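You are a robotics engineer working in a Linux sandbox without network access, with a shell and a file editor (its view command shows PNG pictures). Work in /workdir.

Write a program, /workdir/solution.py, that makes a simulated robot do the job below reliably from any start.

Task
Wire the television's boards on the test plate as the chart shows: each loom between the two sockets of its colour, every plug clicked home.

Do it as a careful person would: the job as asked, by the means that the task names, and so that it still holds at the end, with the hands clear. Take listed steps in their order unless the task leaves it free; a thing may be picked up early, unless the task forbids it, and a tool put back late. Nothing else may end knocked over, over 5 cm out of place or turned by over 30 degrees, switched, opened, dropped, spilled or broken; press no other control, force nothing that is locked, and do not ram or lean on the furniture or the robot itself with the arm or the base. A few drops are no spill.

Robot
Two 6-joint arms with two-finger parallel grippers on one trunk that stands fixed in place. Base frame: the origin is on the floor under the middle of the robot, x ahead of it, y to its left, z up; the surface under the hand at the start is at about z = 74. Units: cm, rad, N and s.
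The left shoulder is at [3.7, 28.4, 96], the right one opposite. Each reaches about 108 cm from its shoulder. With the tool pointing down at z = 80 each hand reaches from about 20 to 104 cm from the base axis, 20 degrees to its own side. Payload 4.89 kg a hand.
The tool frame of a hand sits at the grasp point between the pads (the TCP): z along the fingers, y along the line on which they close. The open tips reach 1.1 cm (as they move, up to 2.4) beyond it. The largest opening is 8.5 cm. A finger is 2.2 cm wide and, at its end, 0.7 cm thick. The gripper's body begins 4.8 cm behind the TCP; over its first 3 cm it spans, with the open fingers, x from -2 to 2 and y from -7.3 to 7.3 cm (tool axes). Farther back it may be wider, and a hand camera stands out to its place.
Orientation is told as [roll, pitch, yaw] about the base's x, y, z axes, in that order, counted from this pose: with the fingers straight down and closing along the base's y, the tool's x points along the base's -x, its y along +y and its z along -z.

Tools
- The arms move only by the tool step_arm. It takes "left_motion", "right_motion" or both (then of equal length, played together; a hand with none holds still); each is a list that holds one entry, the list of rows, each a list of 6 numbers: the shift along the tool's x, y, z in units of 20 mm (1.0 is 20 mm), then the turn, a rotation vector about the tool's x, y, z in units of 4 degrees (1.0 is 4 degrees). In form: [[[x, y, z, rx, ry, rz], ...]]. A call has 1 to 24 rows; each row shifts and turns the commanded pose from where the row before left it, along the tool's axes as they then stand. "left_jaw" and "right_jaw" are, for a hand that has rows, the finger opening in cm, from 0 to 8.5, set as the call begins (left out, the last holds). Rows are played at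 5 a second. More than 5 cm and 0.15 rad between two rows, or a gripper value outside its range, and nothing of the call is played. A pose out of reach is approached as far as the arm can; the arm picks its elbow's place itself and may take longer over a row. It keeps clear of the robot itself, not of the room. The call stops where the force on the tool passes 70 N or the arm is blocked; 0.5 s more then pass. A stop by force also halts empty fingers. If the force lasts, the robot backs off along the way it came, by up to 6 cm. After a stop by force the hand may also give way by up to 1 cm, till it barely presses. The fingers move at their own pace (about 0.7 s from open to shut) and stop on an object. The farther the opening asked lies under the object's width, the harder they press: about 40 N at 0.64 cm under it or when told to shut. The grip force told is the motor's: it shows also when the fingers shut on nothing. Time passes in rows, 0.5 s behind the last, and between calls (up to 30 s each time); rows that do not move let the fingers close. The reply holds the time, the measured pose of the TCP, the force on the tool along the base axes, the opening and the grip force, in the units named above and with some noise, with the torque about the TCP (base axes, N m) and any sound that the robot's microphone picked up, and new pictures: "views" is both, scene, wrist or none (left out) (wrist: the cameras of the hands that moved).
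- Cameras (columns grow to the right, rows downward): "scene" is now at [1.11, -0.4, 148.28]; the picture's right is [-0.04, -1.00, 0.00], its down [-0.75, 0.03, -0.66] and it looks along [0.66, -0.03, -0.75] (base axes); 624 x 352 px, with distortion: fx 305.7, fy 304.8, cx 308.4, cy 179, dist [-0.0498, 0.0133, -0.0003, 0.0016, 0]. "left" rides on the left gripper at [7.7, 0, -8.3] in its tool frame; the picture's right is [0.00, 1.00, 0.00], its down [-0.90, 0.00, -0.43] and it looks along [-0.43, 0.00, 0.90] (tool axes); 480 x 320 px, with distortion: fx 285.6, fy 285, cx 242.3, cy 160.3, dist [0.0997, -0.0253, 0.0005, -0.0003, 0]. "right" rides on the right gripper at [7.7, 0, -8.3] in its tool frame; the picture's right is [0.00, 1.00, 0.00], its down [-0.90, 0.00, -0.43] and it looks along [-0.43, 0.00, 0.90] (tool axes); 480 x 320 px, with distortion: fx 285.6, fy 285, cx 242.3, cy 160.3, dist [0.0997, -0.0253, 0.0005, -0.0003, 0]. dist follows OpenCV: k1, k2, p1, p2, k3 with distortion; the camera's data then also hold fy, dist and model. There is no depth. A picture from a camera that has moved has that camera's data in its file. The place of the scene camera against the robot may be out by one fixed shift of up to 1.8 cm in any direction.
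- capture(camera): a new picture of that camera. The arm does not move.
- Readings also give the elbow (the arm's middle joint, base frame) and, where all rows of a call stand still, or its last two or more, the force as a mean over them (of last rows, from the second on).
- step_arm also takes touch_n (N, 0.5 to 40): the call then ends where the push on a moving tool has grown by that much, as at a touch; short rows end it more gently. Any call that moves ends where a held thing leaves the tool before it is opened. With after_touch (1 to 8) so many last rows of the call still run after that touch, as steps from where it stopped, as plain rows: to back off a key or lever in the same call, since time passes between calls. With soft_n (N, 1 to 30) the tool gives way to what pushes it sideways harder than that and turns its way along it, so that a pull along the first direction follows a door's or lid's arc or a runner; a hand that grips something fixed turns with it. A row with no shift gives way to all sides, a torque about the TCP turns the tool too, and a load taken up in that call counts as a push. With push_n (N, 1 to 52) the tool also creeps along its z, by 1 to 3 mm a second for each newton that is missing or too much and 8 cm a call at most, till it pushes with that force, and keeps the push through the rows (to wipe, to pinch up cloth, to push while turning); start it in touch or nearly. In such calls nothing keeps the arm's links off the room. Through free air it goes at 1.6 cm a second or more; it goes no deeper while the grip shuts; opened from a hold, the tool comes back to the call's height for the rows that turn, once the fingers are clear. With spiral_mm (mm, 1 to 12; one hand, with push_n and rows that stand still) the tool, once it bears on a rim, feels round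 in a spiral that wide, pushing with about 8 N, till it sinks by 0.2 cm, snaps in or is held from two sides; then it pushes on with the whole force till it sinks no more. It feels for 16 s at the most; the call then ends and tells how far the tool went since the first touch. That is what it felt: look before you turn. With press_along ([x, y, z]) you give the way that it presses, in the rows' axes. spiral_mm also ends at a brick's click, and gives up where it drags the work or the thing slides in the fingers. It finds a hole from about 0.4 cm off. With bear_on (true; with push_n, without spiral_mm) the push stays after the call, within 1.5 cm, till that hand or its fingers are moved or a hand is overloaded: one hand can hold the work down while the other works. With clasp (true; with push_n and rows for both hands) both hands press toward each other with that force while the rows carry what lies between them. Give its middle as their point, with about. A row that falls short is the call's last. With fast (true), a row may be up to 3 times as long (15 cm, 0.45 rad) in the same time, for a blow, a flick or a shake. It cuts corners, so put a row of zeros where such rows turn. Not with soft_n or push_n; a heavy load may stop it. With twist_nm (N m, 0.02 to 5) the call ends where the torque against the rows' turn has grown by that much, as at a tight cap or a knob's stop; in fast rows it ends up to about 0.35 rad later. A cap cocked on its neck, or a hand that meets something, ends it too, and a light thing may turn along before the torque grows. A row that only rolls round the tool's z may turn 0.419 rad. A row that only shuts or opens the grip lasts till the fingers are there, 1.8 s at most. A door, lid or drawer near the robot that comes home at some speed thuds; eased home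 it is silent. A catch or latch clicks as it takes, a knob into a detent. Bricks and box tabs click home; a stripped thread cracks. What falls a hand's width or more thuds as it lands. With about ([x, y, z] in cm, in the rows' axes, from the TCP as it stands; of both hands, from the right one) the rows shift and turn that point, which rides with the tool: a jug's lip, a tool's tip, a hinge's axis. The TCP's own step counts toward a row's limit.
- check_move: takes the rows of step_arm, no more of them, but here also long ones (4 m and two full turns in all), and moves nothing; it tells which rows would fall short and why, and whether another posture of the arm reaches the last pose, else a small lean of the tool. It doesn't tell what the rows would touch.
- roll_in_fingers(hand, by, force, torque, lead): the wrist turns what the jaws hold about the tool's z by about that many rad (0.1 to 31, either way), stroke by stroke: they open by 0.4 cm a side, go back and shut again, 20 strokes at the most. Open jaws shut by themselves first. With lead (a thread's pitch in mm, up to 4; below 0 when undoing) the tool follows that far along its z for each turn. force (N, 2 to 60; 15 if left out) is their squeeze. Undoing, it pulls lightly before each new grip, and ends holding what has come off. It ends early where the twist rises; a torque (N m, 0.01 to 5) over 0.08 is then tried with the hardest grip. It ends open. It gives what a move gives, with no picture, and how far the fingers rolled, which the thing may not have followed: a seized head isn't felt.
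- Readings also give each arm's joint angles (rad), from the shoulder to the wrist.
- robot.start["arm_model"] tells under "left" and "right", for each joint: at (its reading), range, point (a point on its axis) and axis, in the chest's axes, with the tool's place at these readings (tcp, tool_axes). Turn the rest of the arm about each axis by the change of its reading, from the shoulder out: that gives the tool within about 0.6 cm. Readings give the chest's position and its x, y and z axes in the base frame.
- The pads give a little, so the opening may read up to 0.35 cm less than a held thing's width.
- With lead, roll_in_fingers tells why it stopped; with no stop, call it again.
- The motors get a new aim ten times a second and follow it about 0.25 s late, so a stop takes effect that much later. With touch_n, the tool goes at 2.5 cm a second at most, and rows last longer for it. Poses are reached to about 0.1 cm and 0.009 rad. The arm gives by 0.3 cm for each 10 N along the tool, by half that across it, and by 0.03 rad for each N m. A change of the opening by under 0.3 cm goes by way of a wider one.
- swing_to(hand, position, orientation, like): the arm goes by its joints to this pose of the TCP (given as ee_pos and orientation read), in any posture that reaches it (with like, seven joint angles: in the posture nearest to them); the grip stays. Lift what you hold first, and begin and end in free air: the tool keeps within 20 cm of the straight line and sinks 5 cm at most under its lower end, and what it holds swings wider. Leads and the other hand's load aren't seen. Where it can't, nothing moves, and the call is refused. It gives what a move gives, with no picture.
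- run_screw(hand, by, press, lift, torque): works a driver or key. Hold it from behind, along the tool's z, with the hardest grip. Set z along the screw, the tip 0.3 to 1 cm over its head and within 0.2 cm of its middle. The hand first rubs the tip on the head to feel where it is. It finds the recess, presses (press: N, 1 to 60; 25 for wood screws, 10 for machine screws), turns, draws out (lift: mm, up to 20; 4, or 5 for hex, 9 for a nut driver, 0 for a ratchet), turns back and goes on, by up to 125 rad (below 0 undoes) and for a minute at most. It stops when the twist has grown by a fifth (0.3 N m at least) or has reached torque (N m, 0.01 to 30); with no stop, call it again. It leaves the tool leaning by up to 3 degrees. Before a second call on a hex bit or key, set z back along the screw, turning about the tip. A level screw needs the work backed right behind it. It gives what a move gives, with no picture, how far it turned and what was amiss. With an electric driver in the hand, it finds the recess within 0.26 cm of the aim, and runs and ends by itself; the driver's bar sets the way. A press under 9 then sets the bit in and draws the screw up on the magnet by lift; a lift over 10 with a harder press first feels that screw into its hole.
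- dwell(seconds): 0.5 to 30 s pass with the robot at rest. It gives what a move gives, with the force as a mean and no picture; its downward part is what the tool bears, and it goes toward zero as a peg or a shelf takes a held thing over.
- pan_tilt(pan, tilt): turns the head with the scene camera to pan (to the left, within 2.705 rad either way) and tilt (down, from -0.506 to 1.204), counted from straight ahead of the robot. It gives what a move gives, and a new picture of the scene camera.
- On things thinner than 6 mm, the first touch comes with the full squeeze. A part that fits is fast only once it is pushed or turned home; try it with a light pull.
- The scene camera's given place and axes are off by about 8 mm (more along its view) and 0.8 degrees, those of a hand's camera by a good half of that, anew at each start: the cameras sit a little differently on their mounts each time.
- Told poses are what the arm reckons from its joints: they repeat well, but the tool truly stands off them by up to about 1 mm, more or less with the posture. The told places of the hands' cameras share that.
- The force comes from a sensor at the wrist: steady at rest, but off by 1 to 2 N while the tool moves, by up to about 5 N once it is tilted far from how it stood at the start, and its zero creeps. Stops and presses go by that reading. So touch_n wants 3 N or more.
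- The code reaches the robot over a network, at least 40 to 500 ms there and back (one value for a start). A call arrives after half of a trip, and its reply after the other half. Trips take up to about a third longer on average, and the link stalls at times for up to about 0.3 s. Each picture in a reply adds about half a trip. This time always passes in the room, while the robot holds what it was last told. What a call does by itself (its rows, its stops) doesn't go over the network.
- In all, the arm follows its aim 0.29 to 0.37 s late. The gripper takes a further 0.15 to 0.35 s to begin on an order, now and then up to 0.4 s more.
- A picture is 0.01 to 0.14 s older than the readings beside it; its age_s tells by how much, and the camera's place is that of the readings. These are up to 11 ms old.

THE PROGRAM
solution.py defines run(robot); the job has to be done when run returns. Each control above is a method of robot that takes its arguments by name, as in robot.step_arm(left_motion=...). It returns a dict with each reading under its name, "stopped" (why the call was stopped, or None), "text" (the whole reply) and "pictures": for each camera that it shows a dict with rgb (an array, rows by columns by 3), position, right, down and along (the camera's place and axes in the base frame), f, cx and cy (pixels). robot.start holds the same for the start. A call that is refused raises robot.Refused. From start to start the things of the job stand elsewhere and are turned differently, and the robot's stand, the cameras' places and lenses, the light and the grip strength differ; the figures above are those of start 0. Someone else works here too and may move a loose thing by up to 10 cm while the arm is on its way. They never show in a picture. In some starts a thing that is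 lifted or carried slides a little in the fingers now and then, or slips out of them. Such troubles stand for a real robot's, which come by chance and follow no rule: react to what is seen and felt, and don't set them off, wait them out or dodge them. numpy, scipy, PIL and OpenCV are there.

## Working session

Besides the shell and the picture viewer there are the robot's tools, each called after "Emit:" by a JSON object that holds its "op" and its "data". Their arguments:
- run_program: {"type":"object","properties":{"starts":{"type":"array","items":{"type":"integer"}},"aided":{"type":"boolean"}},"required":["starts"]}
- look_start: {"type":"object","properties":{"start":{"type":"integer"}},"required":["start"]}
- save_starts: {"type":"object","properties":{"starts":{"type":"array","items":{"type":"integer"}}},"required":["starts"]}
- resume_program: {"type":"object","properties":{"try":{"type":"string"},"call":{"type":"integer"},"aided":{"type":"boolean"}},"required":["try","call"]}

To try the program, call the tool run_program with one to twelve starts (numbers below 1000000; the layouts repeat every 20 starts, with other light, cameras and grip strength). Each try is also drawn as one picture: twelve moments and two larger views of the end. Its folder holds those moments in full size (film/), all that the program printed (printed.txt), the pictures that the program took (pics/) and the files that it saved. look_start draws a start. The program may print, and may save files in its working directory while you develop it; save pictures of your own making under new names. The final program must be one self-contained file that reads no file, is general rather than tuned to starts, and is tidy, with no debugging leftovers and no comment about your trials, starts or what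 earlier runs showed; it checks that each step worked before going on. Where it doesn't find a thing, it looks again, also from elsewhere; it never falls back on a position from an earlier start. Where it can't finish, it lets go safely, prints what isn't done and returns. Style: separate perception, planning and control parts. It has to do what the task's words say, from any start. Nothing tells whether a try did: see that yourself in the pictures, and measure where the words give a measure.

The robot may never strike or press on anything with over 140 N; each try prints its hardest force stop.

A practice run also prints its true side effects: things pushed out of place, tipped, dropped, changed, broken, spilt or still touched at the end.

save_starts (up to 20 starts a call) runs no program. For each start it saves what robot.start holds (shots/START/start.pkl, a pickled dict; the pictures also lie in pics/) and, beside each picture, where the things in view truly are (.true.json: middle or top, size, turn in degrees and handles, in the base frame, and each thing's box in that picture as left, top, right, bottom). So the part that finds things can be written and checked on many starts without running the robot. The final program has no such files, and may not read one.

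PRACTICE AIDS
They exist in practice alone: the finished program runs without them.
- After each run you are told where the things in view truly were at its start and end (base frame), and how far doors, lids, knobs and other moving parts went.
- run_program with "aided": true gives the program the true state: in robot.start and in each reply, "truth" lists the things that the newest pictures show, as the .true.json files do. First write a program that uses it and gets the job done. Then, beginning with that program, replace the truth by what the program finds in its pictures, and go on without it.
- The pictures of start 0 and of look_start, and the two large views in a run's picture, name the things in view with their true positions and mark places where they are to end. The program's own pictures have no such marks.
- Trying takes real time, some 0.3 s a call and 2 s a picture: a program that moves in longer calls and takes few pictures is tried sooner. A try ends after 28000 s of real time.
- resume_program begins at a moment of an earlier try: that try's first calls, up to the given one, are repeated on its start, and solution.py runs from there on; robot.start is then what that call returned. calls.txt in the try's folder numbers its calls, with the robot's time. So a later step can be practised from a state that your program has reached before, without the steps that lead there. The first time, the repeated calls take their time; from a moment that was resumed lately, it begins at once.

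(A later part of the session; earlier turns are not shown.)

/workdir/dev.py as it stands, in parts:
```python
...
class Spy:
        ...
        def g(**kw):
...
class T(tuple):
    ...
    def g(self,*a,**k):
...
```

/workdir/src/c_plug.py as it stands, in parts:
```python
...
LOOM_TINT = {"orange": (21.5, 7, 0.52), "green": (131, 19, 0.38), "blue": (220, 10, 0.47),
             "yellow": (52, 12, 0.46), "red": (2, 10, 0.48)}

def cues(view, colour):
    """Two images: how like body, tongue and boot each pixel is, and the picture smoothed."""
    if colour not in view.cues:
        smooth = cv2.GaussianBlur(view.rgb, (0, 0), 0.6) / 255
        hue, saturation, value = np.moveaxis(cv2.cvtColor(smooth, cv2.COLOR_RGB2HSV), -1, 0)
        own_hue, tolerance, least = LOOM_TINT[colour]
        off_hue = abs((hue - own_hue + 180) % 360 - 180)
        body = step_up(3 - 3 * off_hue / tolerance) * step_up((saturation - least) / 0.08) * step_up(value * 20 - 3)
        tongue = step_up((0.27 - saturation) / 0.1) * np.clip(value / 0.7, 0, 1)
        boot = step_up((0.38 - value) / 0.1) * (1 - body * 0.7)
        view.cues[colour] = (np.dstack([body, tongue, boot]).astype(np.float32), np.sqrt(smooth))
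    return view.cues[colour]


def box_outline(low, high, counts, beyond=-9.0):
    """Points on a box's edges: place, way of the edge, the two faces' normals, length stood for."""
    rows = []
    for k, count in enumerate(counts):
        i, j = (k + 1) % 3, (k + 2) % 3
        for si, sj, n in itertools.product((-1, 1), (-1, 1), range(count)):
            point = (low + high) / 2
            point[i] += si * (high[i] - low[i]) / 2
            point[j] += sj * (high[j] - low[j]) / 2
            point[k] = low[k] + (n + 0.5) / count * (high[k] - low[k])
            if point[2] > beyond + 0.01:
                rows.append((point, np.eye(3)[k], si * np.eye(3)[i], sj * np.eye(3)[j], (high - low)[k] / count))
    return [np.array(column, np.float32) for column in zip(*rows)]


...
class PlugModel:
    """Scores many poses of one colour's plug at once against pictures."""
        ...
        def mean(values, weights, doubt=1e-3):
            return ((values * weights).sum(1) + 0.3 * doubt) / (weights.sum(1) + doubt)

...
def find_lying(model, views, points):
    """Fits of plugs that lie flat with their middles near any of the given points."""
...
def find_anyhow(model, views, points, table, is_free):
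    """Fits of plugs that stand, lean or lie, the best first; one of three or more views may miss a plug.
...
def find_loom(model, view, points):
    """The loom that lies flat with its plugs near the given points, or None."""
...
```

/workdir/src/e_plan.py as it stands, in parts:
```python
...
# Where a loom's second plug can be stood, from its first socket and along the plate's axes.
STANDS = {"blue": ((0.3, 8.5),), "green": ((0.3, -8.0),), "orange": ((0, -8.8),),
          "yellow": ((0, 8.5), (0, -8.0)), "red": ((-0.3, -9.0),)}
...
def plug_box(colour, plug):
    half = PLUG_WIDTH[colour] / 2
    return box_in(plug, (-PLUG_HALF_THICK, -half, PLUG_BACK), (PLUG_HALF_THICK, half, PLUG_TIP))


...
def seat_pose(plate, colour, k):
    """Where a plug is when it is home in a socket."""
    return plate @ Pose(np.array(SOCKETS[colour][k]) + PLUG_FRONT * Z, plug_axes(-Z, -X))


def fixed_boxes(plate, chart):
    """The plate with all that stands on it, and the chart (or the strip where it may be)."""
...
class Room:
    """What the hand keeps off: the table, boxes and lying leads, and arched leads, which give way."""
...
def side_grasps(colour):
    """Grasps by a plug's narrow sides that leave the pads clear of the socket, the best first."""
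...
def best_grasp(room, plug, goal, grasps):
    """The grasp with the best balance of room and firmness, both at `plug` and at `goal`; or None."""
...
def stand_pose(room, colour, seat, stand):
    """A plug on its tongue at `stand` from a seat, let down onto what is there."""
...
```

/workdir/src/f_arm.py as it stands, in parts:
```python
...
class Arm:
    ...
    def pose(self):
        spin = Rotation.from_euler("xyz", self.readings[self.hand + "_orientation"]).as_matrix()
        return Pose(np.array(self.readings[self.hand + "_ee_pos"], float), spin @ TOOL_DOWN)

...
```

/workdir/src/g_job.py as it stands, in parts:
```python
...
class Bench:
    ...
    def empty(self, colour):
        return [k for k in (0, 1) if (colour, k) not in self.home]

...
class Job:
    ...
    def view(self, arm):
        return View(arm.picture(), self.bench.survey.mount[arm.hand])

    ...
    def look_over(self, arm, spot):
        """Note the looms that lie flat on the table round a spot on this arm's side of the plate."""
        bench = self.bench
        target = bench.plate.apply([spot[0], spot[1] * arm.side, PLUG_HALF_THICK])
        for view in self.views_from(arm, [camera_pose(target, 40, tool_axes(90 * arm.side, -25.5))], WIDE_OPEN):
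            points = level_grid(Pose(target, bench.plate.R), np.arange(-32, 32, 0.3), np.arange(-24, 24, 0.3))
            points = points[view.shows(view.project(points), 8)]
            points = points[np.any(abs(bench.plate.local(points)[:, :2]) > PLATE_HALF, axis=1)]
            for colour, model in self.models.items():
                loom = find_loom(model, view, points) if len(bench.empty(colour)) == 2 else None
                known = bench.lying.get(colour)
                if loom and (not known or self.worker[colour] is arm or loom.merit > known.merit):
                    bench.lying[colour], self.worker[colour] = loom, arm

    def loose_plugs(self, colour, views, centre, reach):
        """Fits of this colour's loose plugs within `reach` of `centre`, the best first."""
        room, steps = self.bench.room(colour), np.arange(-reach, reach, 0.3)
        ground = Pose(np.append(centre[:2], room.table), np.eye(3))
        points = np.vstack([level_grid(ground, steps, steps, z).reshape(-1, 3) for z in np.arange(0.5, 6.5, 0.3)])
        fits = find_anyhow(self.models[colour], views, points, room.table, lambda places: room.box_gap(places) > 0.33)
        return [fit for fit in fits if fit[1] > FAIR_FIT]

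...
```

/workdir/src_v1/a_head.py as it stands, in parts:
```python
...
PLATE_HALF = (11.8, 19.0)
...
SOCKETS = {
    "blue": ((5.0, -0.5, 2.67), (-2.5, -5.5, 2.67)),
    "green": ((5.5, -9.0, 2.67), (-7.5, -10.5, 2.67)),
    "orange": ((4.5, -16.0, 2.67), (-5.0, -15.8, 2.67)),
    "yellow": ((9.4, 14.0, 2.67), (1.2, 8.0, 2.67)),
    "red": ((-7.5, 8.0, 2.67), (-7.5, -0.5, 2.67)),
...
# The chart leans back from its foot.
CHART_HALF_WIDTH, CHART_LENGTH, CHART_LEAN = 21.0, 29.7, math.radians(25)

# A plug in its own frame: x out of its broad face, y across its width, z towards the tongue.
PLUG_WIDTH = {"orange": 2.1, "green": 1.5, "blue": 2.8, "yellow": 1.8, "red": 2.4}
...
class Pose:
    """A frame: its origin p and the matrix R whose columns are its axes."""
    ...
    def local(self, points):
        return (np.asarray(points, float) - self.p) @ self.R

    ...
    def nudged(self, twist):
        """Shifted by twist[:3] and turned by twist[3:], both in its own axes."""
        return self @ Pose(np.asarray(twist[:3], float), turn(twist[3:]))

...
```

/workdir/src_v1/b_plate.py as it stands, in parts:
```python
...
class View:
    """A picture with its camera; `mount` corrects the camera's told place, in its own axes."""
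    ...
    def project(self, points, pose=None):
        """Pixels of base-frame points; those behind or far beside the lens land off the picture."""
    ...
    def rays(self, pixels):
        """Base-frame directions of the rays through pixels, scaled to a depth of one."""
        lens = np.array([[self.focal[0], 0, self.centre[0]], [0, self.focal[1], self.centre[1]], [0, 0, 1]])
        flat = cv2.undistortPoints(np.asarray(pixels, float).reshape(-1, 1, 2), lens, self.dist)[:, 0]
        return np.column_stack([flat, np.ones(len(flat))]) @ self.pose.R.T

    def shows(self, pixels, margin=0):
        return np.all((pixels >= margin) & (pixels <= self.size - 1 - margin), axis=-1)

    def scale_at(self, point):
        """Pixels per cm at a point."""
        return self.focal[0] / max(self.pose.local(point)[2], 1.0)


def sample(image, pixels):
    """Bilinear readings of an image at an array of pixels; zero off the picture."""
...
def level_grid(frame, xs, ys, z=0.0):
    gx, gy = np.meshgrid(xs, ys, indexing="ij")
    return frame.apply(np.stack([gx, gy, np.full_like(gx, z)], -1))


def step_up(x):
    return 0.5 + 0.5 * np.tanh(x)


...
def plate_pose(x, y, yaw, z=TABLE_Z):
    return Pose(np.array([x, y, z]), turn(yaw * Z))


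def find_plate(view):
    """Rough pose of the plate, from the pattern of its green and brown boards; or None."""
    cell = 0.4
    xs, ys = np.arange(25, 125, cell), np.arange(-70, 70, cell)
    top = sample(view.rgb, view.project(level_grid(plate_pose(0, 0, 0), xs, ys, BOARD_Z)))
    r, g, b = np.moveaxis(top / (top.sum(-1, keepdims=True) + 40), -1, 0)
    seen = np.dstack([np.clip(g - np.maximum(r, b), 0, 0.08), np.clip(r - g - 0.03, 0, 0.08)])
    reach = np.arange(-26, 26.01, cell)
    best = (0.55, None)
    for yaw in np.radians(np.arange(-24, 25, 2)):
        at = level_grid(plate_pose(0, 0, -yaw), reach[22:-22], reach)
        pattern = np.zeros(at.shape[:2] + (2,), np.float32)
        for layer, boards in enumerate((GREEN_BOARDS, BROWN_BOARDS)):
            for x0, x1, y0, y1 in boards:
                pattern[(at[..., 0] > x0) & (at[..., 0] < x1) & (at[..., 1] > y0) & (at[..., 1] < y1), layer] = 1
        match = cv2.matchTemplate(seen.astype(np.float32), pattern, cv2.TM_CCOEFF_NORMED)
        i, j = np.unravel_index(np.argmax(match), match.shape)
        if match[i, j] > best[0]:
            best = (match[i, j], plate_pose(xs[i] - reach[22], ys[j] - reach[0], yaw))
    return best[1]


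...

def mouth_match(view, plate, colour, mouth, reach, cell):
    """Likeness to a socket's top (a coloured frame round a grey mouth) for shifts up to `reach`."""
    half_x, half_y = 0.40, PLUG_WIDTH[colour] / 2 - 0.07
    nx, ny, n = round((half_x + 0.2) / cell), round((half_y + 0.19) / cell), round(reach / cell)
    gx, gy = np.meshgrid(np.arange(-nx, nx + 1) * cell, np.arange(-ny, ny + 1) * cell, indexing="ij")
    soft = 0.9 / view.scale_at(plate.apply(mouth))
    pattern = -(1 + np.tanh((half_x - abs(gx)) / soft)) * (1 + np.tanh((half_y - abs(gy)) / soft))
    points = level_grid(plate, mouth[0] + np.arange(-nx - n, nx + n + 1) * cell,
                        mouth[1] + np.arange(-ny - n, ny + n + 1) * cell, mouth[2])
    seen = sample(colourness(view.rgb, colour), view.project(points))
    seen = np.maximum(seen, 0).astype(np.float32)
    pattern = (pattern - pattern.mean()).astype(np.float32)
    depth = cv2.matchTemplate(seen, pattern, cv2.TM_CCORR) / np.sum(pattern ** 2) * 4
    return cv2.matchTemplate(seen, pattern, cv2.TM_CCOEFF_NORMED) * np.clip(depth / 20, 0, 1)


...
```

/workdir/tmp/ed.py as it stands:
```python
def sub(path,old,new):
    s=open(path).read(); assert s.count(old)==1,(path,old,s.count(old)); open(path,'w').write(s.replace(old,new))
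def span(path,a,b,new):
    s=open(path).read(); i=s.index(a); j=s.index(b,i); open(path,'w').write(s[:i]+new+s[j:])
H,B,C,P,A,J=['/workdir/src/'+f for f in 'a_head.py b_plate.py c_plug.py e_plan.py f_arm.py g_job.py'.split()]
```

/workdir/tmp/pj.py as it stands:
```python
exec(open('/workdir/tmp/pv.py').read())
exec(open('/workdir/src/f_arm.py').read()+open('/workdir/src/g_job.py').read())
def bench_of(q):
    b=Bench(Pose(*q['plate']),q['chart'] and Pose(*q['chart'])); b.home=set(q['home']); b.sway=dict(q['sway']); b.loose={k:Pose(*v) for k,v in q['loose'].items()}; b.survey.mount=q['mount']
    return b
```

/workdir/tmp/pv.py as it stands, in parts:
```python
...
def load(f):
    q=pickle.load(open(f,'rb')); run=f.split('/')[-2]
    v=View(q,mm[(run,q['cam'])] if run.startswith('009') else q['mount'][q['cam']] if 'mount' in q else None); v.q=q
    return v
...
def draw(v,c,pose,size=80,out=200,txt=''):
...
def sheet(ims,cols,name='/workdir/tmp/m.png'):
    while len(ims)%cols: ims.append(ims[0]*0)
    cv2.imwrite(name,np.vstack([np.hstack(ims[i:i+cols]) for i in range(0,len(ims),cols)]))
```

View /workdir/tmp/m.png

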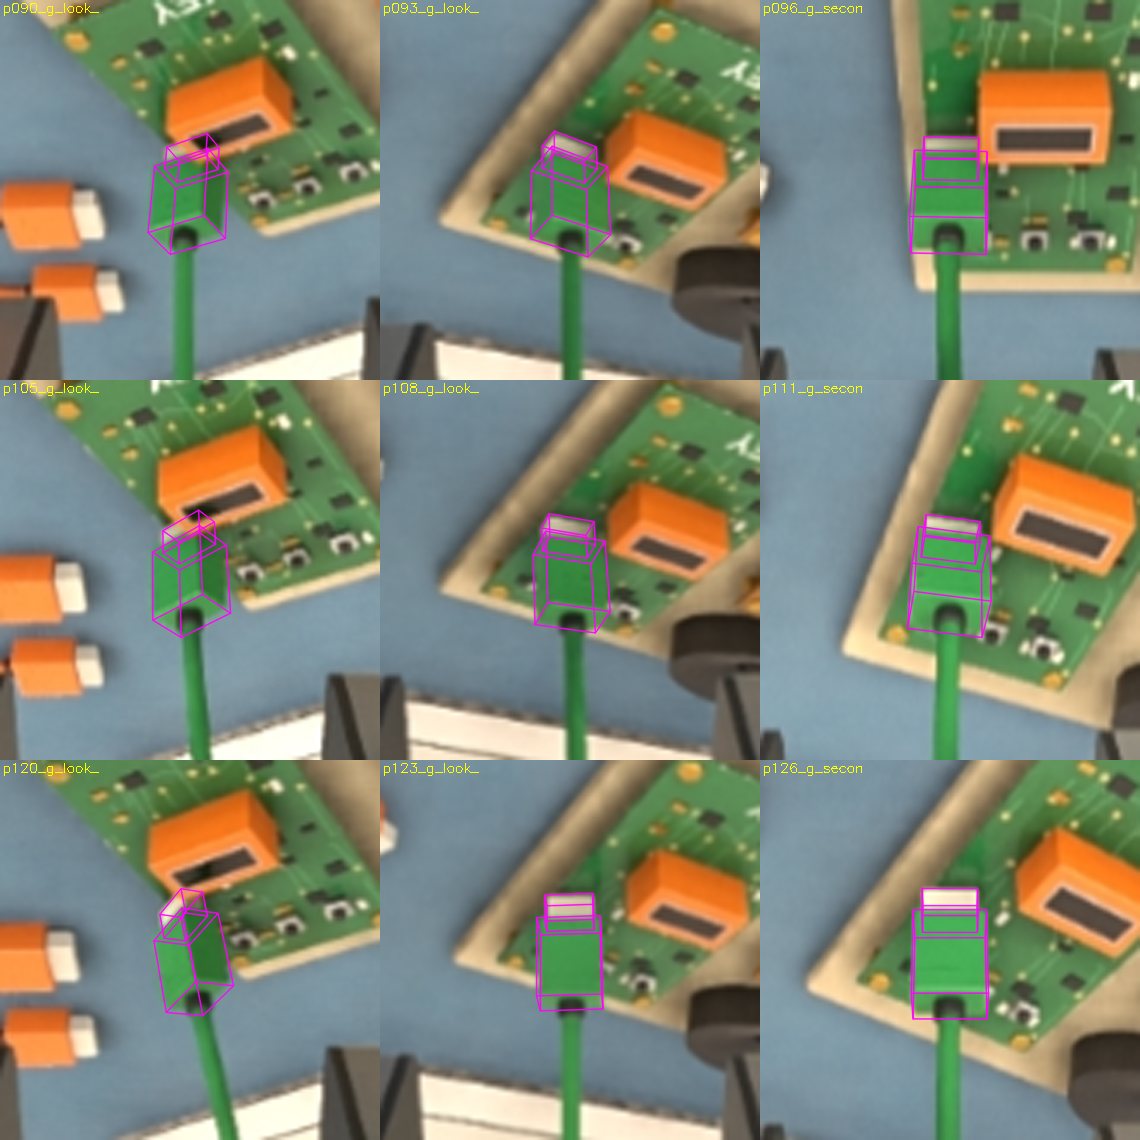

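```bash
cd /workdir && for d in runs/021* runs/024* runs/03[3-6]*; do grep -A3 -E '^\[[0-9]+\] close_on' $d/log.txt | grep -v 'force on the tool' | grep -A1 -E 'close_on.*a\[[^]]* -(1.00|0.9[0-9])\] n' | grep -v '^--' | paste - - | sed -E 's/ +/ /g; s/.*P\((\[[^]]*\]).*G\((.*)\).*(opening [0-9.]+|shut to [0-9.]+).*/\1 \2 \3/' | sed "s|^|${d#runs/} |"; done | grep -E '\[[4-7]\.[0-9]+ -1[5-9]| c0\.[2-9]'; cat tmp/wo.py | head -30
```

```text
021_start0 [5.70 8.37 1.93] slant62 at[0.25 0 -0.44] play0.65 c0.20 opening 2.81
021_start0 [4.83 -17.97 3.49] slant55 at[0.25 0 -0.77] play0.65 c0.28 opening 1.51
021_start18 [6.19 -17.35 3.18] slant55 at[0.25 0 -0.52] play0.65 c0.19 opening 1.51
024_start1 [5.81 -17.85 2.74] slant70 at[0.25 0 -0.61] play0.65 c0.31 opening 1.52
024_start2 [6.25 -17.58 3.19] slant62 at[0.25 0 -0.19] play0.65 c0.12 opening 1.51
024_start3 [6.07 -17.85 2.75] slant70 at[0.25 0 -0.61] play0.65 c0.31 opening 1.52
024_start4 [5.74 8.24 1.92] slant62 at[0.25 0 -0.44] play0.65 c0.20 opening 2.79
024_start4 [6.08 -17.80 3.30] slant70 at[0.25 0 -0.11] play0.65 c0.14 opening 1.52
024_start5 [5.67 8.20 1.93] slant62 at[0.25 0 -0.44] play0.65 c0.20 opening 2.81
024_start5 [5.97 -17.82 2.76] slant70 at[0.25 0 -0.61] play0.65 c0.31 opening 1.52
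024_start6 [5.86 8.50 2.17] slant62 at[0.25 0 -0.69] play0.65 c0.29 opening 2.81
024_start6 [5.73 -17.87 2.86] slant70 at[0.25 0 -0.61] play0.65 c0.31 opening 1.48
034_start0 [6.00 -16.88 3.45] slant55 at[0.25 0 -0.77] play0.65 c0.28 opening 1.51
035_start4 [50] close_on right P([5.70 -17.80 3.41] a[0.06 -0.03 -1.00] n[-0.99 0.13 -0.06]) G(slant55 at[0.25 0 -0.52] play0.65 c0.19)	 [51] ['stops so far: 1, the hardest at 70 N']
036_start27 [5.65 8.40 1.93] slant62 at[0.25 0 -0.44] play0.65 c0.20 opening 2.81
036_start27 [6.00 -17.77 3.30] slant70 at[0.25 0 -0.11] play0.65 c0.14 opening 1.48
036_start28 [5.92 -17.84 2.71] slant70 at[0.25 0 -0.61] play0.65 c0.31 opening 1.52
036_start29 [5.66 8.28 1.95] slant62 at[0.25 0 -0.44] play0.65 c0.20 opening 2.79
036_start29 [5.92 -17.79 3.27] slant55 at[0.25 0 -0.52] play0.65 c0.19 opening 1.51
036_start30 [5.94 8.20 1.85] slant70 at[0.25 0 -0.36] play0.65 c0.23 opening 2.79
036_start30 [5.77 -17.88 2.72] slant70 at[0.25 0 -0.61] play0.65 c0.31 shut to 1.68
036_start30 [6.15 -17.80 2.75] slant70 at[0.25 0 -0.61] play0.65 c0.31 shut to 0.00
036_start30 [6.73 -17.92 2.76] slant55 at[0.25 0 -0.77] play0.65 c0.28 opening 1.51
exec(open('/workdir/tmp/pj.py').read())
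b=Bench(plate_pose(65,0,0),plate_pose(17,0,0,0))
for c in SOCKETS:
    st=STANDS[c][0]
    for k in (0,1):
        room=b.room(c); seat=b.seat(c,k)
        g=best_grasp(room,seat if k==0 else stand_pose(room,c,b.seat(c,0),st),seat,side_grasps(c))
        b.home.add((c,k)); b.loose[c]=stand_pose(room,c,b.seat(c,0),st); print('stand',choose_stand(room,c,b.seat(c,0),b.seat(c,1)),b.plate.local(b.loose[c].p),'slant') if k==0 else 0; b.sway[c]=np.sign(st[1])
        room=b.room(); tool=seat@g.hold
        w=room.way_out(tool,g.jaw)
        print(c,k,'slant %.0f'%np.degrees(np.arcsin(g.hold.R[2,2])),'->',[(x.p-tool.p).round(1).tolist() for x in w])
        clear = tool.nudged([1.35, 0, -1.9, 0, 0, 0])
        for a in (None,-8,-5,5,8):
            way=[backed(tool,9)] if a is None else [clear,clear.nudged([0,a,0,0,0,0]),backed(clear.nudged([0,a,0,0,0,0]))]
            tools, rising = along([tool] + way, 1.5), along(([tool] + way)[-2:], 1.5)
            print('    ',a,'brush rising %.1f all %.1f gap %.2f'%(room.brush(rising,g.jaw),room.brush(tools,g.jaw),room.gap(tools[2:],g.jaw)),room.arch_gaps(tools,g.jaw).round(1))
```

```bash
cd /workdir && cat > tmp/c5.py <<'E'
exec(open('tmp/pv.py').read())
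plate=plate_pose(68,0,0)
boxes=fixed_boxes(plate,plate_pose(17,10,0,0))+[plug_box(c,seat_pose(plate,c,k)) for c,k in (('blue',0),('blue',1),('green',0))]
room=Room(74,boxes)
seat=seat_pose(plate,'green',0); other=seat_pose(plate,'green',1)
xs=np.arange(-3,4.1,0.5)
print('     ',' '.join('%8.1f'%(5.5+x) for x in xs))
for y in np.arange(-5,-12.1,-0.5):
    out=[]
    for x in xs:
        p=stand_pose(room,'green',seat,(x,y)); g=best_grasp(room,p,other,side_grasps('green'))
        out.append('%3.1f:%4s'%(p.p[2]-74,'%.2f'%g.cost if g else '--'))
    print('%5.1f'%(y-9),' '.join(out))
E
python3 tmp/c5.py
```

```text
           2.5      3.0      3.5      4.0      4.5      5.0      5.5      6.0      6.5      7.0      7.5      8.0      8.5      9.0      9.5
-14.0 2.8:0.06 2.8:0.06 2.8:0.06 2.8:0.11 2.8:0.19 2.8:0.31 2.8:0.31 2.8:0.31 2.8:0.31 2.8:0.06 2.8:0.06 3.8:0.06 3.8:0.06 3.8:0.06 2.8:0.23
-14.5 2.8:0.06 2.8:0.06 2.8:0.06 4.0:0.06 4.0:0.06 4.0:0.06 2.8:0.31 2.8:0.31 2.8:0.31 2.8:0.06 2.8:0.06 3.8:0.06 3.8:0.06 3.8:0.06 2.8:0.23
-15.0 2.8:0.06 2.8:0.06 2.8:0.06 4.0:0.06 4.0:0.06 4.0:0.06 2.8:0.31 2.8:0.31 2.8:0.31 2.8:0.06 2.8:0.06 3.8:0.06 3.8:0.06 3.8:0.06 2.8:0.23
-15.5 2.8:0.06 2.8:0.06 2.8:0.06 4.0:0.06 4.0:0.06 4.0:0.06 2.8:0.31 2.8:0.31 2.8:0.31 2.8:0.06 2.8:0.06 3.8:0.06 3.8:0.06 3.8:0.06 2.8:0.23
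-16.0 2.8:0.06 2.8:0.06 2.8:0.06 4.0:0.06 4.0:0.06 4.0:0.06 2.8:0.31 2.8:0.31 2.8:0.31 2.8:0.06 2.8:0.06 3.8:0.06 3.8:0.06 3.8:0.06 2.8:0.23
-16.5 2.8:0.06 2.8:0.06 2.8:0.06 4.0:0.06 4.0:0.06 4.0:0.06 2.8:0.31 2.8:0.31 2.8:0.31 2.8:0.06 2.8:0.06 3.8:0.06 3.8:0.06 3.8:0.06 2.8:0.23
-17.0 2.8:0.06 2.8:0.06 2.8:0.06 4.0:0.06 4.0:0.06 4.0:0.06 2.8:0.31 2.8:0.31 2.8:0.31 2.8:0.06 2.8:0.06 3.8:0.06 3.8:0.06 3.8:0.06 2.8:0.23
-17.5 2.8:0.06 2.8:0.06 2.8:0.06 4.0:0.06 4.0:0.06 4.0:0.06 2.8:0.31 2.8:0.31 2.8:0.31 2.8:0.06 2.8:0.06 3.8:0.06 3.8:0.06 3.8:0.06 2.8:0.23
-18.0 2.8:0.06 2.8:0.06 2.8:0.06 2.8:0.11 2.8:0.19 2.8:0.31 2.8:0.31 2.8:0.31 2.8:0.31 2.8:0.06 2.8:0.06 3.8:0.06 3.8:0.06 3.8:0.06 2.8:0.23
-18.5 2.8:0.06 2.8:0.06 2.8:0.06 2.8:0.11 2.8:0.19 2.8:0.31 2.8:0.31 2.8:0.31 2.8:0.31 2.8:0.06 2.8:0.06 3.8:0.06 3.8:0.06 3.8:0.06 2.8:0.23
-19.0 2.8:0.06 2.8:0.06 2.8:0.06 2.8:0.11 2.8:0.19 2.8:0.31 2.8:0.31 2.8:0.31 2.8:0.31 2.8:0.06 2.8:0.06 2.8:0.06 2.8:0.11 2.8:0.20 2.8:0.23
-19.5 1.9:0.20 1.9:0.19 1.9:0.28 1.9:0.15 1.9:0.22 1.9:0.23 1.9:0.35 1.9:0.35 1.9:0.14 1.9:0.35 1.9:0.19 1.9:0.28 1.9:0.28 1.9:0.28 1.9:  --
-20.0 1.3:0.31 1.3:0.31 1.3:0.31 1.3:0.31 1.3:0.31 1.3:0.31 1.3:0.37 1.3:0.43 1.3:0.43 1.3:0.29 1.3:0.29 1.3:0.28 1.3:  -- 1.3:  -- 1.3:  --
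-20.5 1.3:0.31 1.3:0.31 1.3:0.31 1.3:0.31 1.3:0.31 1.3:0.31 1.3:0.31 1.3:0.31 1.3:0.31 1.3:0.24 1.3:0.24 1.3:0.24 1.3:0.29 1.3:0.29 1.3:  --
-21.0 1.3:0.24 1.3:0.24 1.3:0.24 1.3:0.24 1.3:0.24 1.3:0.24 1.3:0.24 1.3:0.24 1.3:0.24 1.3:0.24 1.3:0.22 1.3:0.22 1.3:0.32 1.3:0.28 1.3:0.25
```

```bash
cd /workdir && cat > tmp/c5.py <<'E'
exec(open('tmp/pv.py').read())
plate=plate_pose(68,0,0)
boxes=fixed_boxes(plate,plate_pose(17,10,0,0))+[plug_box(c,seat_pose(plate,c,k)) for c,k in (('blue',0),)]
room=Room(74,boxes)
seat=seat_pose(plate,'blue',0); other=seat_pose(plate,'blue',1)
xs=np.arange(-2,3.1,0.35)
print('     ',' '.join('%8.1f'%(5+x) for x in xs))
for y in np.arange(7,10.1,1):
    out=[]
    for x in xs:
        p=stand_pose(room,'blue',seat,(x,y)); g=best_grasp(room,p,other,side_grasps('blue'))
        out.append('%3.1f:%4s'%(p.p[2]-74,'%.2f'%g.cost if g else '--'))
    print('%5.1f'%(y-.5),' '.join(out))
E
python3 tmp/c5.py; cat tmp/ed.py; cat tmp/rec.sh; cat tmp/x1.py | head -30
```

```text
           3.0      3.4      3.7      4.1      4.4      4.8      5.1      5.5      5.8      6.2      6.5      6.9      7.2      7.6      7.9
  6.5 2.8:0.29 2.8:0.28 2.8:0.12 2.8:0.06 2.8:0.06 2.8:0.06 2.8:0.06 1.9:0.19 1.9:0.19 1.9:0.19 1.9:0.14 1.9:0.10 1.9:0.10 1.9:0.10 2.8:0.06
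  7.5 2.8:0.06 2.8:0.06 2.8:0.06 2.8:0.06 2.8:0.06 2.8:0.06 2.8:0.06 1.9:0.19 1.9:0.19 1.9:0.19 1.9:0.11 1.9:0.06 1.9:0.06 1.9:0.06 2.8:0.06
  8.5 2.8:0.06 2.8:0.06 2.8:0.06 2.8:0.06 2.8:0.06 2.8:0.06 2.8:0.06 1.9:0.19 1.9:0.19 1.9:0.19 1.9:0.11 1.9:0.06 1.9:0.06 1.9:0.06 2.8:0.06
  9.5 2.8:0.29 2.8:0.28 2.8:0.28 2.8:0.28 2.8:0.28 2.8:0.28 2.8:0.28 1.9:0.14 1.9:0.23 1.9:0.20 1.9:0.11 1.9:0.06 1.9:0.06 1.9:0.06 2.8:0.06
def sub(path,old,new):
    s=open(path).read(); assert s.count(old)==1,(path,old,s.count(old)); open(path,'w').write(s.replace(old,new))
def span(path,a,b,new):
    s=open(path).read(); i=s.index(a); j=s.index(b,i); open(path,'w').write(s[:i]+new+s[j:])
H,B,C,P,A,J=['/workdir/src/'+f for f in 'a_head.py b_plate.py c_plug.py e_plan.py f_arm.py g_job.py'.split()]
#!/bin/sh
# rec.sh run colour: go on wiring from the last picture of a run
python3 tmp/mk.py $(ls runs/$1/p*.pkl | tail -1) <<E
def _run(robot):
    job,b=restore(robot); c='$2'
    $3
    job.wire(c)
    log('END',b.empty(c),tell(c))
E
./build.sh dev.py tmp/x1.py; tail -1 runs/$1/calls.txt

STATE={'plate': [[63.54579614399489, 4.0777155500534885, 73.95229684808832], [[0.999999118808481, -0.0013275474610077937, 0.0], [0.0013275474610077937, 0.999999118808481, 0.0], [0.0, 0.0, 0.9999999999999999]]], 'chart': [[15.9, 5.899999999999707, 0.0], [[0.9961946980917457, 0.08715574274765818, 0.0], [-0.08715574274765818, 0.9961946980917457, 0.0], [0.0, 0.0, 1.0000000000000002]]], 'mount': {'left': [-0.27489788861685754, -0.2593039303597943, -0.03870776186631365, 0.005592828172181742, -0.004718702913102896, -0.004974206688441343], 'right': [-0.3295916757225879, 0.3633895154048903, -0.046216966287731434, 0.008099920436580622, 0.0034728190175777993, 0.001811946526665037]}, 'home': {('green', 0), ('red', 0), ('yellow',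 0), ('blue', 0), ('orange', 1), ('blue', 1), ('green', 1), ('red', 1), ('orange', 0), ('yellow', 1)}, 'sway': {'blue': 1.0, 'green': -1.0, 'orange': -1.0, 'yellow': 1.0, 'red': -1.0}, 'loose': {'blue': [[67.1064010296338, 10.758677562324088, 76.98909992497943], [[-0.9418095722885894, 0.010031299030896786, -0.33599717645441124], [0.11903370759927213, 0.9447389362875923, -0.3054493717743735], [0.31436556109210667, -0.32767013184289645, -0.8909582362250789]]], 'green': [[69.61686203436405, -13.715622039509404, 77.26747633413541], [[0.9673983001317094, 0.23293289194541808, -0.0994122565492965], [0.23148245170699552, -0.9724903579938481, -0.026045693707698082], [-0.10274435971866033, 0.002184366942822296, -0.9947053961284523]]], 'orange': [[68.37737504319786, -21.08043469980379, 75.39160121180997], [[0.9978312617114083, 0.012703308928561655, 0.06458636925609051], [0.013139647089578096, -0.9998935992682806, -0.006335599157422575], [0.06449901414579826, 0.00717050099977094, -0.9978920087312213]]], 'yellow': [[73.05870412536484, 27.121911385283802, 75.28356387597736], [[0.9914401195633898, -0.005720467777683953, 0.13043682596772718], [-0.006279950006750777, -0.9999727598612139, 0.003878371237908954], [0.13041108675278865, -0.004664309589940246, -0.9914490368485941]]], 'red': [[56.59540746030458, 2.7828294548285046, 77.97406882642171], [[-0.9998247661908329, -0.008920148269752374, 0.016458063868262623], [-0.00982917478123487, 0.9983820974557494, -0.05600513193430358], [-0.01593186224413566, -0.056157087128023704, -0.9982948248542258]]]}}
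def restore(robot):
    job=Job(robot); job.bench=b=Bench(Pose(*map(np.array,STATE['plate'])),Pose(*map(np.array,STATE['chart']))); b.survey.mount={k:np.array(v) for k,v in STATE['mount'].items()}
    b.home=set(STATE['home']); b.sway=dict(STATE['sway']); b.loose={k:Pose(*map(np.array,v)) for k,v in STATE['loose'].items()}
    for arm in job.arms.values(): arm.jaw=0 if robot.start[arm.hand+'_gripper_force']>5 else round(min(arm.opening,8.5),2)
    return job,b
def _run(robot):
    job,b=restore(robot); c='green'
    job.inspect()
    job.wire(c)
    log('END',b.empty(c),tell(c))
```

```bash
cd /workdir && cp -r src src_v2 && cat > tmp/e1.py <<'E'
exec(open('tmp/ed.py').read())
span(C,'def cues(view, colour):','def box_outline','''def plastic_likeness(rgb, colour):
    """How like a loom's plastic each pixel is.  Bright ones may be paler, or have a channel cut off."""
    own_hue, tolerance, least = LOOM_TINT[colour]
    _, saturation, value = np.moveaxis(cv2.cvtColor(rgb, cv2.COLOR_RGB2HSV), -1, 0)
    cut_off = rgb * step_up((rgb - 0.96) / 0.015)
    hues = np.array([cv2.cvtColor(rgb + lost * cut_off, cv2.COLOR_RGB2HSV)[..., 0] for lost in (0, 0.2, 0.4)])
    off_hue = abs((hues - own_hue + 180) % 360 - 180).min(0)
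    least = least - 0.35 * np.maximum(value - 0.72, 0)
    return step_up(3 - 3 * off_hue / tolerance) * step_up((saturation - least) / 0.08) * step_up(value * 20 - 3)


def cues(view, colour):
    """Two images: how like body, tongue and boot each pixel is, and the picture smoothed."""
    if colour not in view.cues:
        smooth = cv2.GaussianBlur(view.rgb, (0, 0), 0.6) / 255
        _, saturation, value = np.moveaxis(cv2.cvtColor(smooth, cv2.COLOR_RGB2HSV), -1, 0)
        body = plastic_likeness(smooth, colour)
        tongue = step_up((0.27 - saturation) / 0.1) * np.clip(value / 0.7, 0, 1)
        boot = step_up((0.38 - value) / 0.1) * (1 - body * 0.7)
        view.cues[colour] = (np.dstack([body, tongue, boot]).astype(np.float32), np.sqrt(smooth))
    return view.cues[colour]


def by_bigger_thing(view, colour, points):
    """Which points show in or beside a patch of this colour that is far too big for a plug."""
    def disc(cm):
        size = 2 * round(cm * view.scale_at(points.mean(0)) / 2) + 1
        return cv2.getStructuringElement(cv2.MORPH_ELLIPSE, (size, size))

    patches = (cv2.blur(cues(view, colour)[0][..., 0], disc(1.0).shape) > 0.4).astype(np.float32)
    cores = cv2.erode(patches, disc(4.5), borderValue=0)
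    return sample(cv2.dilate(cores, disc(16.0)), view.project(points)) > 0.5


''')
sub(P,'"blue": ((0.3, 8.5),), "green": ((0.3, -8.0),)','"blue": ((1.5, 8.2),), "green": ((-2.8, -7.3),)')
E
python3 tmp/e1.py; cat > tmp/c6.py <<'E'
exec(open('tmp/pv.py').read())
fs=[f for f in sorted(glob.glob('runs/036_start30/p*.pkl')) if f.split('/')[-1][:4] in ('p023','p065','p140','p156','p176','p443','p160','p163','p209','p212','p215','p218')][:12]
ims=[]
for f in fs:
    v=load(f); P=Pose(*v.q['plate']); c='orange'
    uv=np.stack(np.meshgrid(np.arange(480),np.arange(320)),-1).reshape(-1,2); r=v.rays(uv); pts=v.pose.p+r*((74.5-v.pose.p[2])/np.minimum(r[:,2],-.3))[:,None]
    t=time.time(); m=by_bigger_thing(v,c,pts).reshape(320,480); print(f,time.time()-t)
    im=v.rgb[...,::-1].copy(); b=cues(v,c)[0][...,0]
    im=im*0.45+np.dstack([m*90,b*140,b*140]); ims.append(im.clip(0,255).astype(np.uint8))
sheet(ims,3)
E
python3 tmp/c6.py
```

```text
runs/036_start30/p023_look_over.pkl 0.09662127494812012
runs/036_start30/p065_look_over.pkl 0.10358929634094238
runs/036_start30/p140_look_over.pkl 0.10384273529052734
runs/036_start30/p156_look_over.pkl 0.09496879577636719
runs/036_start30/p160_o_look_closely.pkl 0.19247889518737793
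runs/036_start30/p163_o_look_closely.pkl 0.1899735927581787
runs/036_start30/p176_look_over.pkl 0.09419512748718262
runs/036_start30/p443_look_over.pkl 0.09678816795349121
```

View /workdir/tmp/m.png

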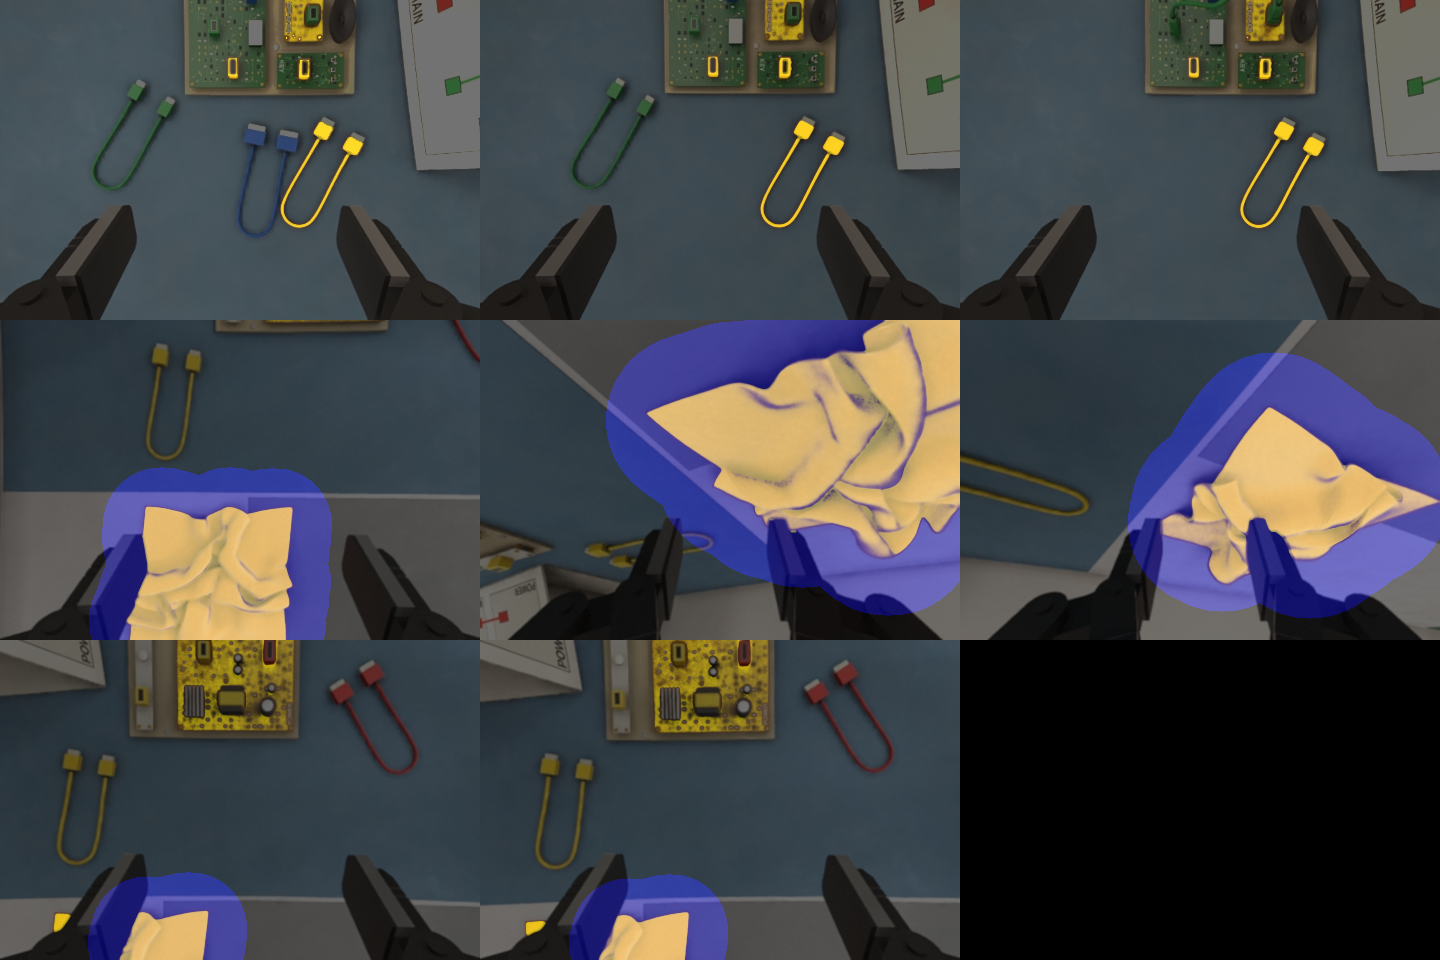

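```bash
cd /workdir && cat > tmp/c7.py <<'E'
exec(open('tmp/pv.py').read())
import os
names=set()
for s in sorted(map(int,os.listdir('shots'))):
    st=pickle.load(open(f'shots/{s}/start.pkl','rb'))
    v=View(st['pictures']['scene']); t=json.load(open(f'shots/{s}/pics/000_scene.true.json')); t=t['things'] if isinstance(t,dict) else t
    names|={x['name'] for x in t}
    for x in t:
        if 'cloth' in x['name']:
            m=np.median(cv2.getRectSubPix(v.rgb,(9,9),tuple(map(float,v.project(np.array(x['centre']))))).reshape(-1,3),0)
            print(s,x['centre'],cv2.cvtColor((m/255)[None,None].astype(np.float32),cv2.COLOR_RGB2HSV)[0,0],end=' | ')
print(names)
E
python3 tmp/c7.py
```

```text
0 [85.9, 42.8, 75.3] [22.46  0.72  0.63] | 15 [70.9, 57.8, 75.3] [24.38  0.66  0.56] | 17 [85.9, 62.8, 75.3] [22.25  0.69  0.76] | 110 [80.9, 52.8, 75.3] [21.74  0.72  0.62] | 112 [80.9, 62.8, 75.3] [22.14  0.67  0.76] | {'red plug', 'green plug', 'orange plug', 'yellow plug', 'wiring chart', 'green loom', 'red loom', 'blue plug', 'yellow loom', 'screen cloth', 'orange loom', 'blue loom'}
```

```bash
cd /workdir && cat > tmp/e1.py <<'E'
exec(open('tmp/ed.py').read())
span(C,'def by_bigger_thing','def box_outline','''def clear_of_cloth(views, plate, colour, points):
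    """The points that are not by the cloth: a patch of a loom's colour that is far too big for a plug."""
    grid = level_grid(plate, np.arange(-45, 45, 0.5), np.arange(-80, 80, 0.5), 1.0)
    for view in views if colour == CLOTH_COLOUR else ():
        seen = cv2.blur(sample(cues(view, colour)[0][..., 0], view.project(grid)), (3, 3))
        patches = (seen > 0.4) & beside_plate(plate, grid, 3)
        cloth = grid[cv2.erode(patches.astype(np.uint8), np.ones((9, 9))) > 0]
        if len(cloth):
            points = points[cKDTree(cloth[:, :2]).query(points[:, :2])[0] > 8]
    return points


''')
sub(H,'''CHART_HALF_WIDTH, CHART_LENGTH, CHART_LEAN = 21.0, 29.7, math.radians(25)
''','''CHART_HALF_WIDTH, CHART_LENGTH, CHART_LEAN = 21.0, 29.7, math.radians(25)
CLOTH_COLOUR = "orange"
''')
sub(B,'''def find_plate(view):''','''def beside_plate(plate, points, margin=0):
    return np.any(abs(plate.local(points)[..., :2]) > np.add(PLATE_HALF, margin), axis=-1)


def find_plate(view):''')
sub(B,'''def mouth_match(''','''def behind_chart(view, foot, points):
    """Which points the chart, whose drawn looms look much like real ones, hides from a view."""
    sheet = foot.nudged([0, 0, 0, 0, CHART_LEAN, 0])
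    eye, points = sheet.local(view.pose.p), sheet.local(points)
    share = eye[0] / np.minimum(eye[0] - points[:, 0], -1e-6)
    _, aside, up = (eye + share[:, None] * (points - eye)).T
    return (0 < share) & (share < 1) & (abs(aside) < CHART_HALF_WIDTH) & (up < CHART_LENGTH)


def mouth_match(''')
span(J,'''            points = points[view.shows(view.project(points), 8)]''','''                known = bench.lying.get(colour)''','''            points = points[view.shows(view.project(points), 8) & beside_plate(bench.plate, points)]
            if bench.chart:
                points = points[~behind_chart(view, bench.plate @ bench.chart, points)]
            for colour in (colour for colour in SOCKETS if len(bench.empty(colour)) == 2):
                loom = find_loom(self.models[colour], view, clear_of_cloth([view], bench.plate, colour, points))
''')
sub(J,'''        fits = find_anyhow(''','''        points = clear_of_cloth(views, self.bench.plate, colour, points)
        fits = find_anyhow(''')
E
python3 tmp/e1.py; cat > tmp/c8.py <<'E'
exec(open('tmp/pv.py').read())
from multiprocessing import Pool
import os
cv2.setNumThreads(1)
M={c:PlugModel(c) for c in SOCKETS}
fs=[f for f in sorted(glob.glob('runs/02[14]*/p*look_over.pkl')+glob.glob('runs/036*/p*look_over.pkl'))]
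seen={}; keep=[]
for f in fs:
    q=pickle.load(open(f,'rb')); k=(f.split('/')[1],q['cam'],tuple(np.round(q['position'],-0)))
    if k not in seen: seen[k]=1; keep.append(f)
def one(f):
    v0=load(f); P=Pose(*v0.q['plate']); ch=Pose(*v0.q['chart']); out=[]
    h=cv2.cvtColor(v0.rgb/255,cv2.COLOR_RGB2HSV); m=(abs(h[...,0]-205)<12)&(h[...,1]>0.2)&(h[...,1]<0.55)&(h[...,2]>0.3); B=np.median(v0.rgb[m][:,2])
    for name,gain,add in (('asis',np.ones(3),0),('bright',np.ones(3)*205/B,14),('warm',np.array([1.06,1,.94])*190/B,5),('cool',np.array([.94,1,1.06])*190/B,5),('dark',np.array([.96,1,1.04])*100/B,0)):
        v=load(f); v.rgb=np.clip(v.rgb*gain+add,0,255).astype(np.float32)
        pts=level_grid(P,np.arange(-50,45,.3),np.arange(-70,70,.3),.5); pts=pts[v.shows(v.project(pts),8)&beside_plate(P,pts)]
        pts=pts[~behind_chart(v,P@ch,pts)]
        for c in SOCKETS:
            l=find_loom(M[c],v,clear_of_cloth([v],P,c,pts))
            if l: out.append((name,c,l.merit,P.local((l.plugs[0].p+l.plugs[1].p)/2)[:2]))
    return f,out
if __name__=='__main__':
    with Pool(os.cpu_count()) as p: R=p.map(one,keep)
    pickle.dump(R,open('tmp/c8.pkl','wb'))
    ms={}
    for f,out in R:
        for c in SOCKETS:
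            o=[x for x in out if x[1]==c]
            for x in o: ms.setdefault((c,x[0]),[]).append(x[2])
            if o and (len(o)<5 or np.ptp([x[3] for x in o],axis=0).max()>.6): print(f[5:-14],c,[(x[0],round(x[2],2),*x[3].round(0).tolist()) for x in o])
    for k in sorted(ms): print(k,len(ms[k]),np.percentile(ms[k],[0,10,50]),end='; ')
E
nproc; time python3 tmp/c8.py
```

```text
2
021_start0/p023 green [('asis', np.float64(0.54), -18.0, -12.0), ('bright', np.float64(0.54), -18.0, -12.0), ('warm', np.float64(0.59), -18.0, -12.0)]
021_start0/p064 green [('asis', np.float64(0.54), -18.0, -12.0), ('bright', np.float64(0.54), -18.0, -12.0), ('warm', np.float64(0.59), -18.0, -12.0)]
024_start2/p022 green [('asis', np.float64(0.54), -19.0, -20.0), ('bright', np.float64(0.55), -19.0, -20.0), ('warm', np.float64(0.59), -19.0, -20.0)]
024_start2/p063 green [('asis', np.float64(0.54), -19.0, -19.0), ('bright', np.float64(0.55), -19.0, -19.0), ('warm', np.float64(0.59), -19.0, -19.0)]
024_start3/p022 green [('bright', np.float64(0.55), -20.0, -11.0), ('cool', np.float64(0.65), -20.0, -11.0), ('dark', np.float64(0.55), -20.0, -11.0)]
024_start4/p022 green [('asis', np.float64(0.54), -17.0, -23.0), ('bright', np.float64(0.56), -17.0, -23.0), ('cool', np.float64(0.58), -17.0, -23.0), ('dark', np.float64(0.52), -17.0, -23.0)]
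036_start28/p023 green [('asis', np.float64(0.55), -20.0, -19.0), ('bright', np.float64(0.58), -20.0, -19.0), ('warm', np.float64(0.58), -20.0, -19.0)]
036_start28/p065 green [('asis', np.float64(0.55), -20.0, -19.0), ('bright', np.float64(0.57), -20.0, -19.0), ('warm', np.float64(0.58), -20.0, -19.0)]
036_start30/p023 green [('asis', np.float64(0.62), -16.0, -20.0), ('bright', np.float64(0.59), -16.0, -20.0), ('cool', np.float64(0.63), -16.0, -20.0), ('dark', np.float64(0.53), -16.0, -20.0)]
036_start30/p023 orange [('asis', np.float64(0.73), 10.0, -25.0), ('bright', np.float64(0.72), 10.0, -25.0), ('warm', np.float64(0.75), 10.0, -25.0)]
036_start30/p065 green [('asis', np.float64(0.58), -16.0, -20.0), ('bright', np.float64(0.59), -16.0, -20.0), ('cool', np.float64(0.64), -16.0, -20.0), ('dark', np.float64(0.55), -16.0, -20.0)]
036_start30/p068 orange [('asis', np.float64(0.62), 10.0, -25.0), ('bright', np.float64(0.56), 10.0, -25.0), ('warm', np.float64(0.62), 10.0, -25.0), ('cool', np.float64(0.56), 10.0, -25.0)]
036_start30/p1118 orange [('bright', 0.52, 9.0, -25.0)]
036_start30/p1121 orange [('asis', np.float64(0.74), 10.0, -25.0), ('bright', np.float64(0.69), 10.0, -25.0), ('warm', np.float64(0.75), 10.0, -25.0), ('cool', np.float64(0.7), 10.0, -25.0)]
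('blue', 'asis') 12 [0.65 0.67 0.69]; ('blue', 'bright') 12 [0.66 0.69 0.7 ]; ('blue', 'cool') 12 [0.68 0.69 0.71]; ('blue', 'dark') 12 [0.63 0.64 0.66]; ('blue', 'warm') 12 [0.57 0.58 0.68]; ('green', 'asis') 19 [0.54 0.54 0.56]; ('green', 'bright') 20 [0.54 0.54 0.58]; ('green', 'cool') 14 [0.5  0.52 0.59]; ('green', 'dark') 14 [0.5  0.5  0.55]; ('green', 'warm') 16 [0.51 0.53 0.58]; ('orange', 'asis') 23 [0.62 0.64 0.73]; ('orange', 'bright') 24 [0.52 0.65 0.71]; ('orange', 'cool') 22 [0.56 0.6  0.72]; ('orange', 'dark') 20 [0.52 0.57 0.64]; ('orange', 'warm') 23 [0.62 0.69 0.75]; ('red', 'asis') 15 [0.62 0.66 0.72]; ('red', 'bright') 15 [0.62 0.64 0.7 ]; ('red', 'cool') 15 [0.52 0.56 0.67]; ('red', 'dark') 15 [0.51 0.55 0.64]; ('red', 'warm') 15 [0.69 0.72 0.76]; ('yellow', 'asis') 14 [0.72 0.74 0.76]; ('yellow', 'bright') 14 [0.68 0.68 0.73]; ('yellow', 'cool') 14 [0.68 0.69 0.73]; ('yellow', 'dark') 14 [0.64 0.65 0.71]; ('yellow', 'warm') 14 [0.73 0.74 0.76]; 
real	1m38.174s
user	3m6.652s
sys	0m5.826s
```

```bash
cd /workdir && cat > tmp/c9.py <<'E'
exec(open('tmp/pv.py').read())
fs=['021_start0/p023','024_start2/p022','024_start3/p022','024_start4/p022','036_start28/p023','036_start30/p023']
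ims=[]
for tint in ((131,19,.38),(140,28,.38),(143,31,.32)):
  LOOM_TINT['green']=tint; M=PlugModel('green')
  for f in fs:
    v=load('runs/'+f+'_look_over.pkl'); P=Pose(*v.q['plate'])
    pts=level_grid(P,np.arange(-50,45,.3),np.arange(-70,70,.3),.5); pts=pts[v.shows(v.project(pts),8)&beside_plate(P,pts)]; pts=pts[~behind_chart(v,P@Pose(*v.q['chart']),pts)]
    fits=find_lying(M,[v],pts); l=find_loom(M,v,pts)
    print(tint,f,[round(s,2) for _,s in fits],l and round(l.merit,2))
    if tint[0]==131:
        ims.append(draw(v,'green',fits[0][0],60,240))
        u=v.project(fits[0][0].p); ims.append(cv2.resize(cv2.getRectSubPix((cues(v,'green')[0]*255).astype(np.uint8),(60,60),tuple(map(float,u))),(240,240),interpolation=cv2.INTER_NEAREST))
sheet(ims,6)
E
python3 tmp/c9.py
```

```text
(131, 19, 0.38) 021_start0/p023 [0.56, 0.53] 0.54
(131, 19, 0.38) 024_start2/p022 [0.57, 0.56] 0.54
(131, 19, 0.38) 024_start3/p022 [0.58, 0.35, 0.33, 0.31] None
(131, 19, 0.38) 024_start4/p022 [0.6, 0.59] 0.54
(131, 19, 0.38) 036_start28/p023 [0.58, 0.57] 0.55
(131, 19, 0.38) 036_start30/p023 [0.65, 0.63] 0.62
(140, 28, 0.38) 021_start0/p023 [0.65, 0.64] 0.65
(140, 28, 0.38) 024_start2/p022 [0.66, 0.66] 0.64
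(140, 28, 0.38) 024_start3/p022 [0.57, 0.36, 0.32, 0.31] None
(140, 28, 0.38) 024_start4/p022 [0.6, 0.59] 0.55
(140, 28, 0.38) 036_start28/p023 [0.65, 0.64] 0.63
(140, 28, 0.38) 036_start30/p023 [0.64, 0.63] 0.62
(143, 31, 0.32) 021_start0/p023 [0.69, 0.69] 0.69
(143, 31, 0.32) 024_start2/p022 [0.7, 0.7] 0.68
(143, 31, 0.32) 024_start3/p022 [0.62, 0.6] 0.59
(143, 31, 0.32) 024_start4/p022 [0.67, 0.66] 0.62
(143, 31, 0.32) 036_start28/p023 [0.72, 0.71] 0.7
(143, 31, 0.32) 036_start30/p023 [0.7, 0.68] 0.67
```

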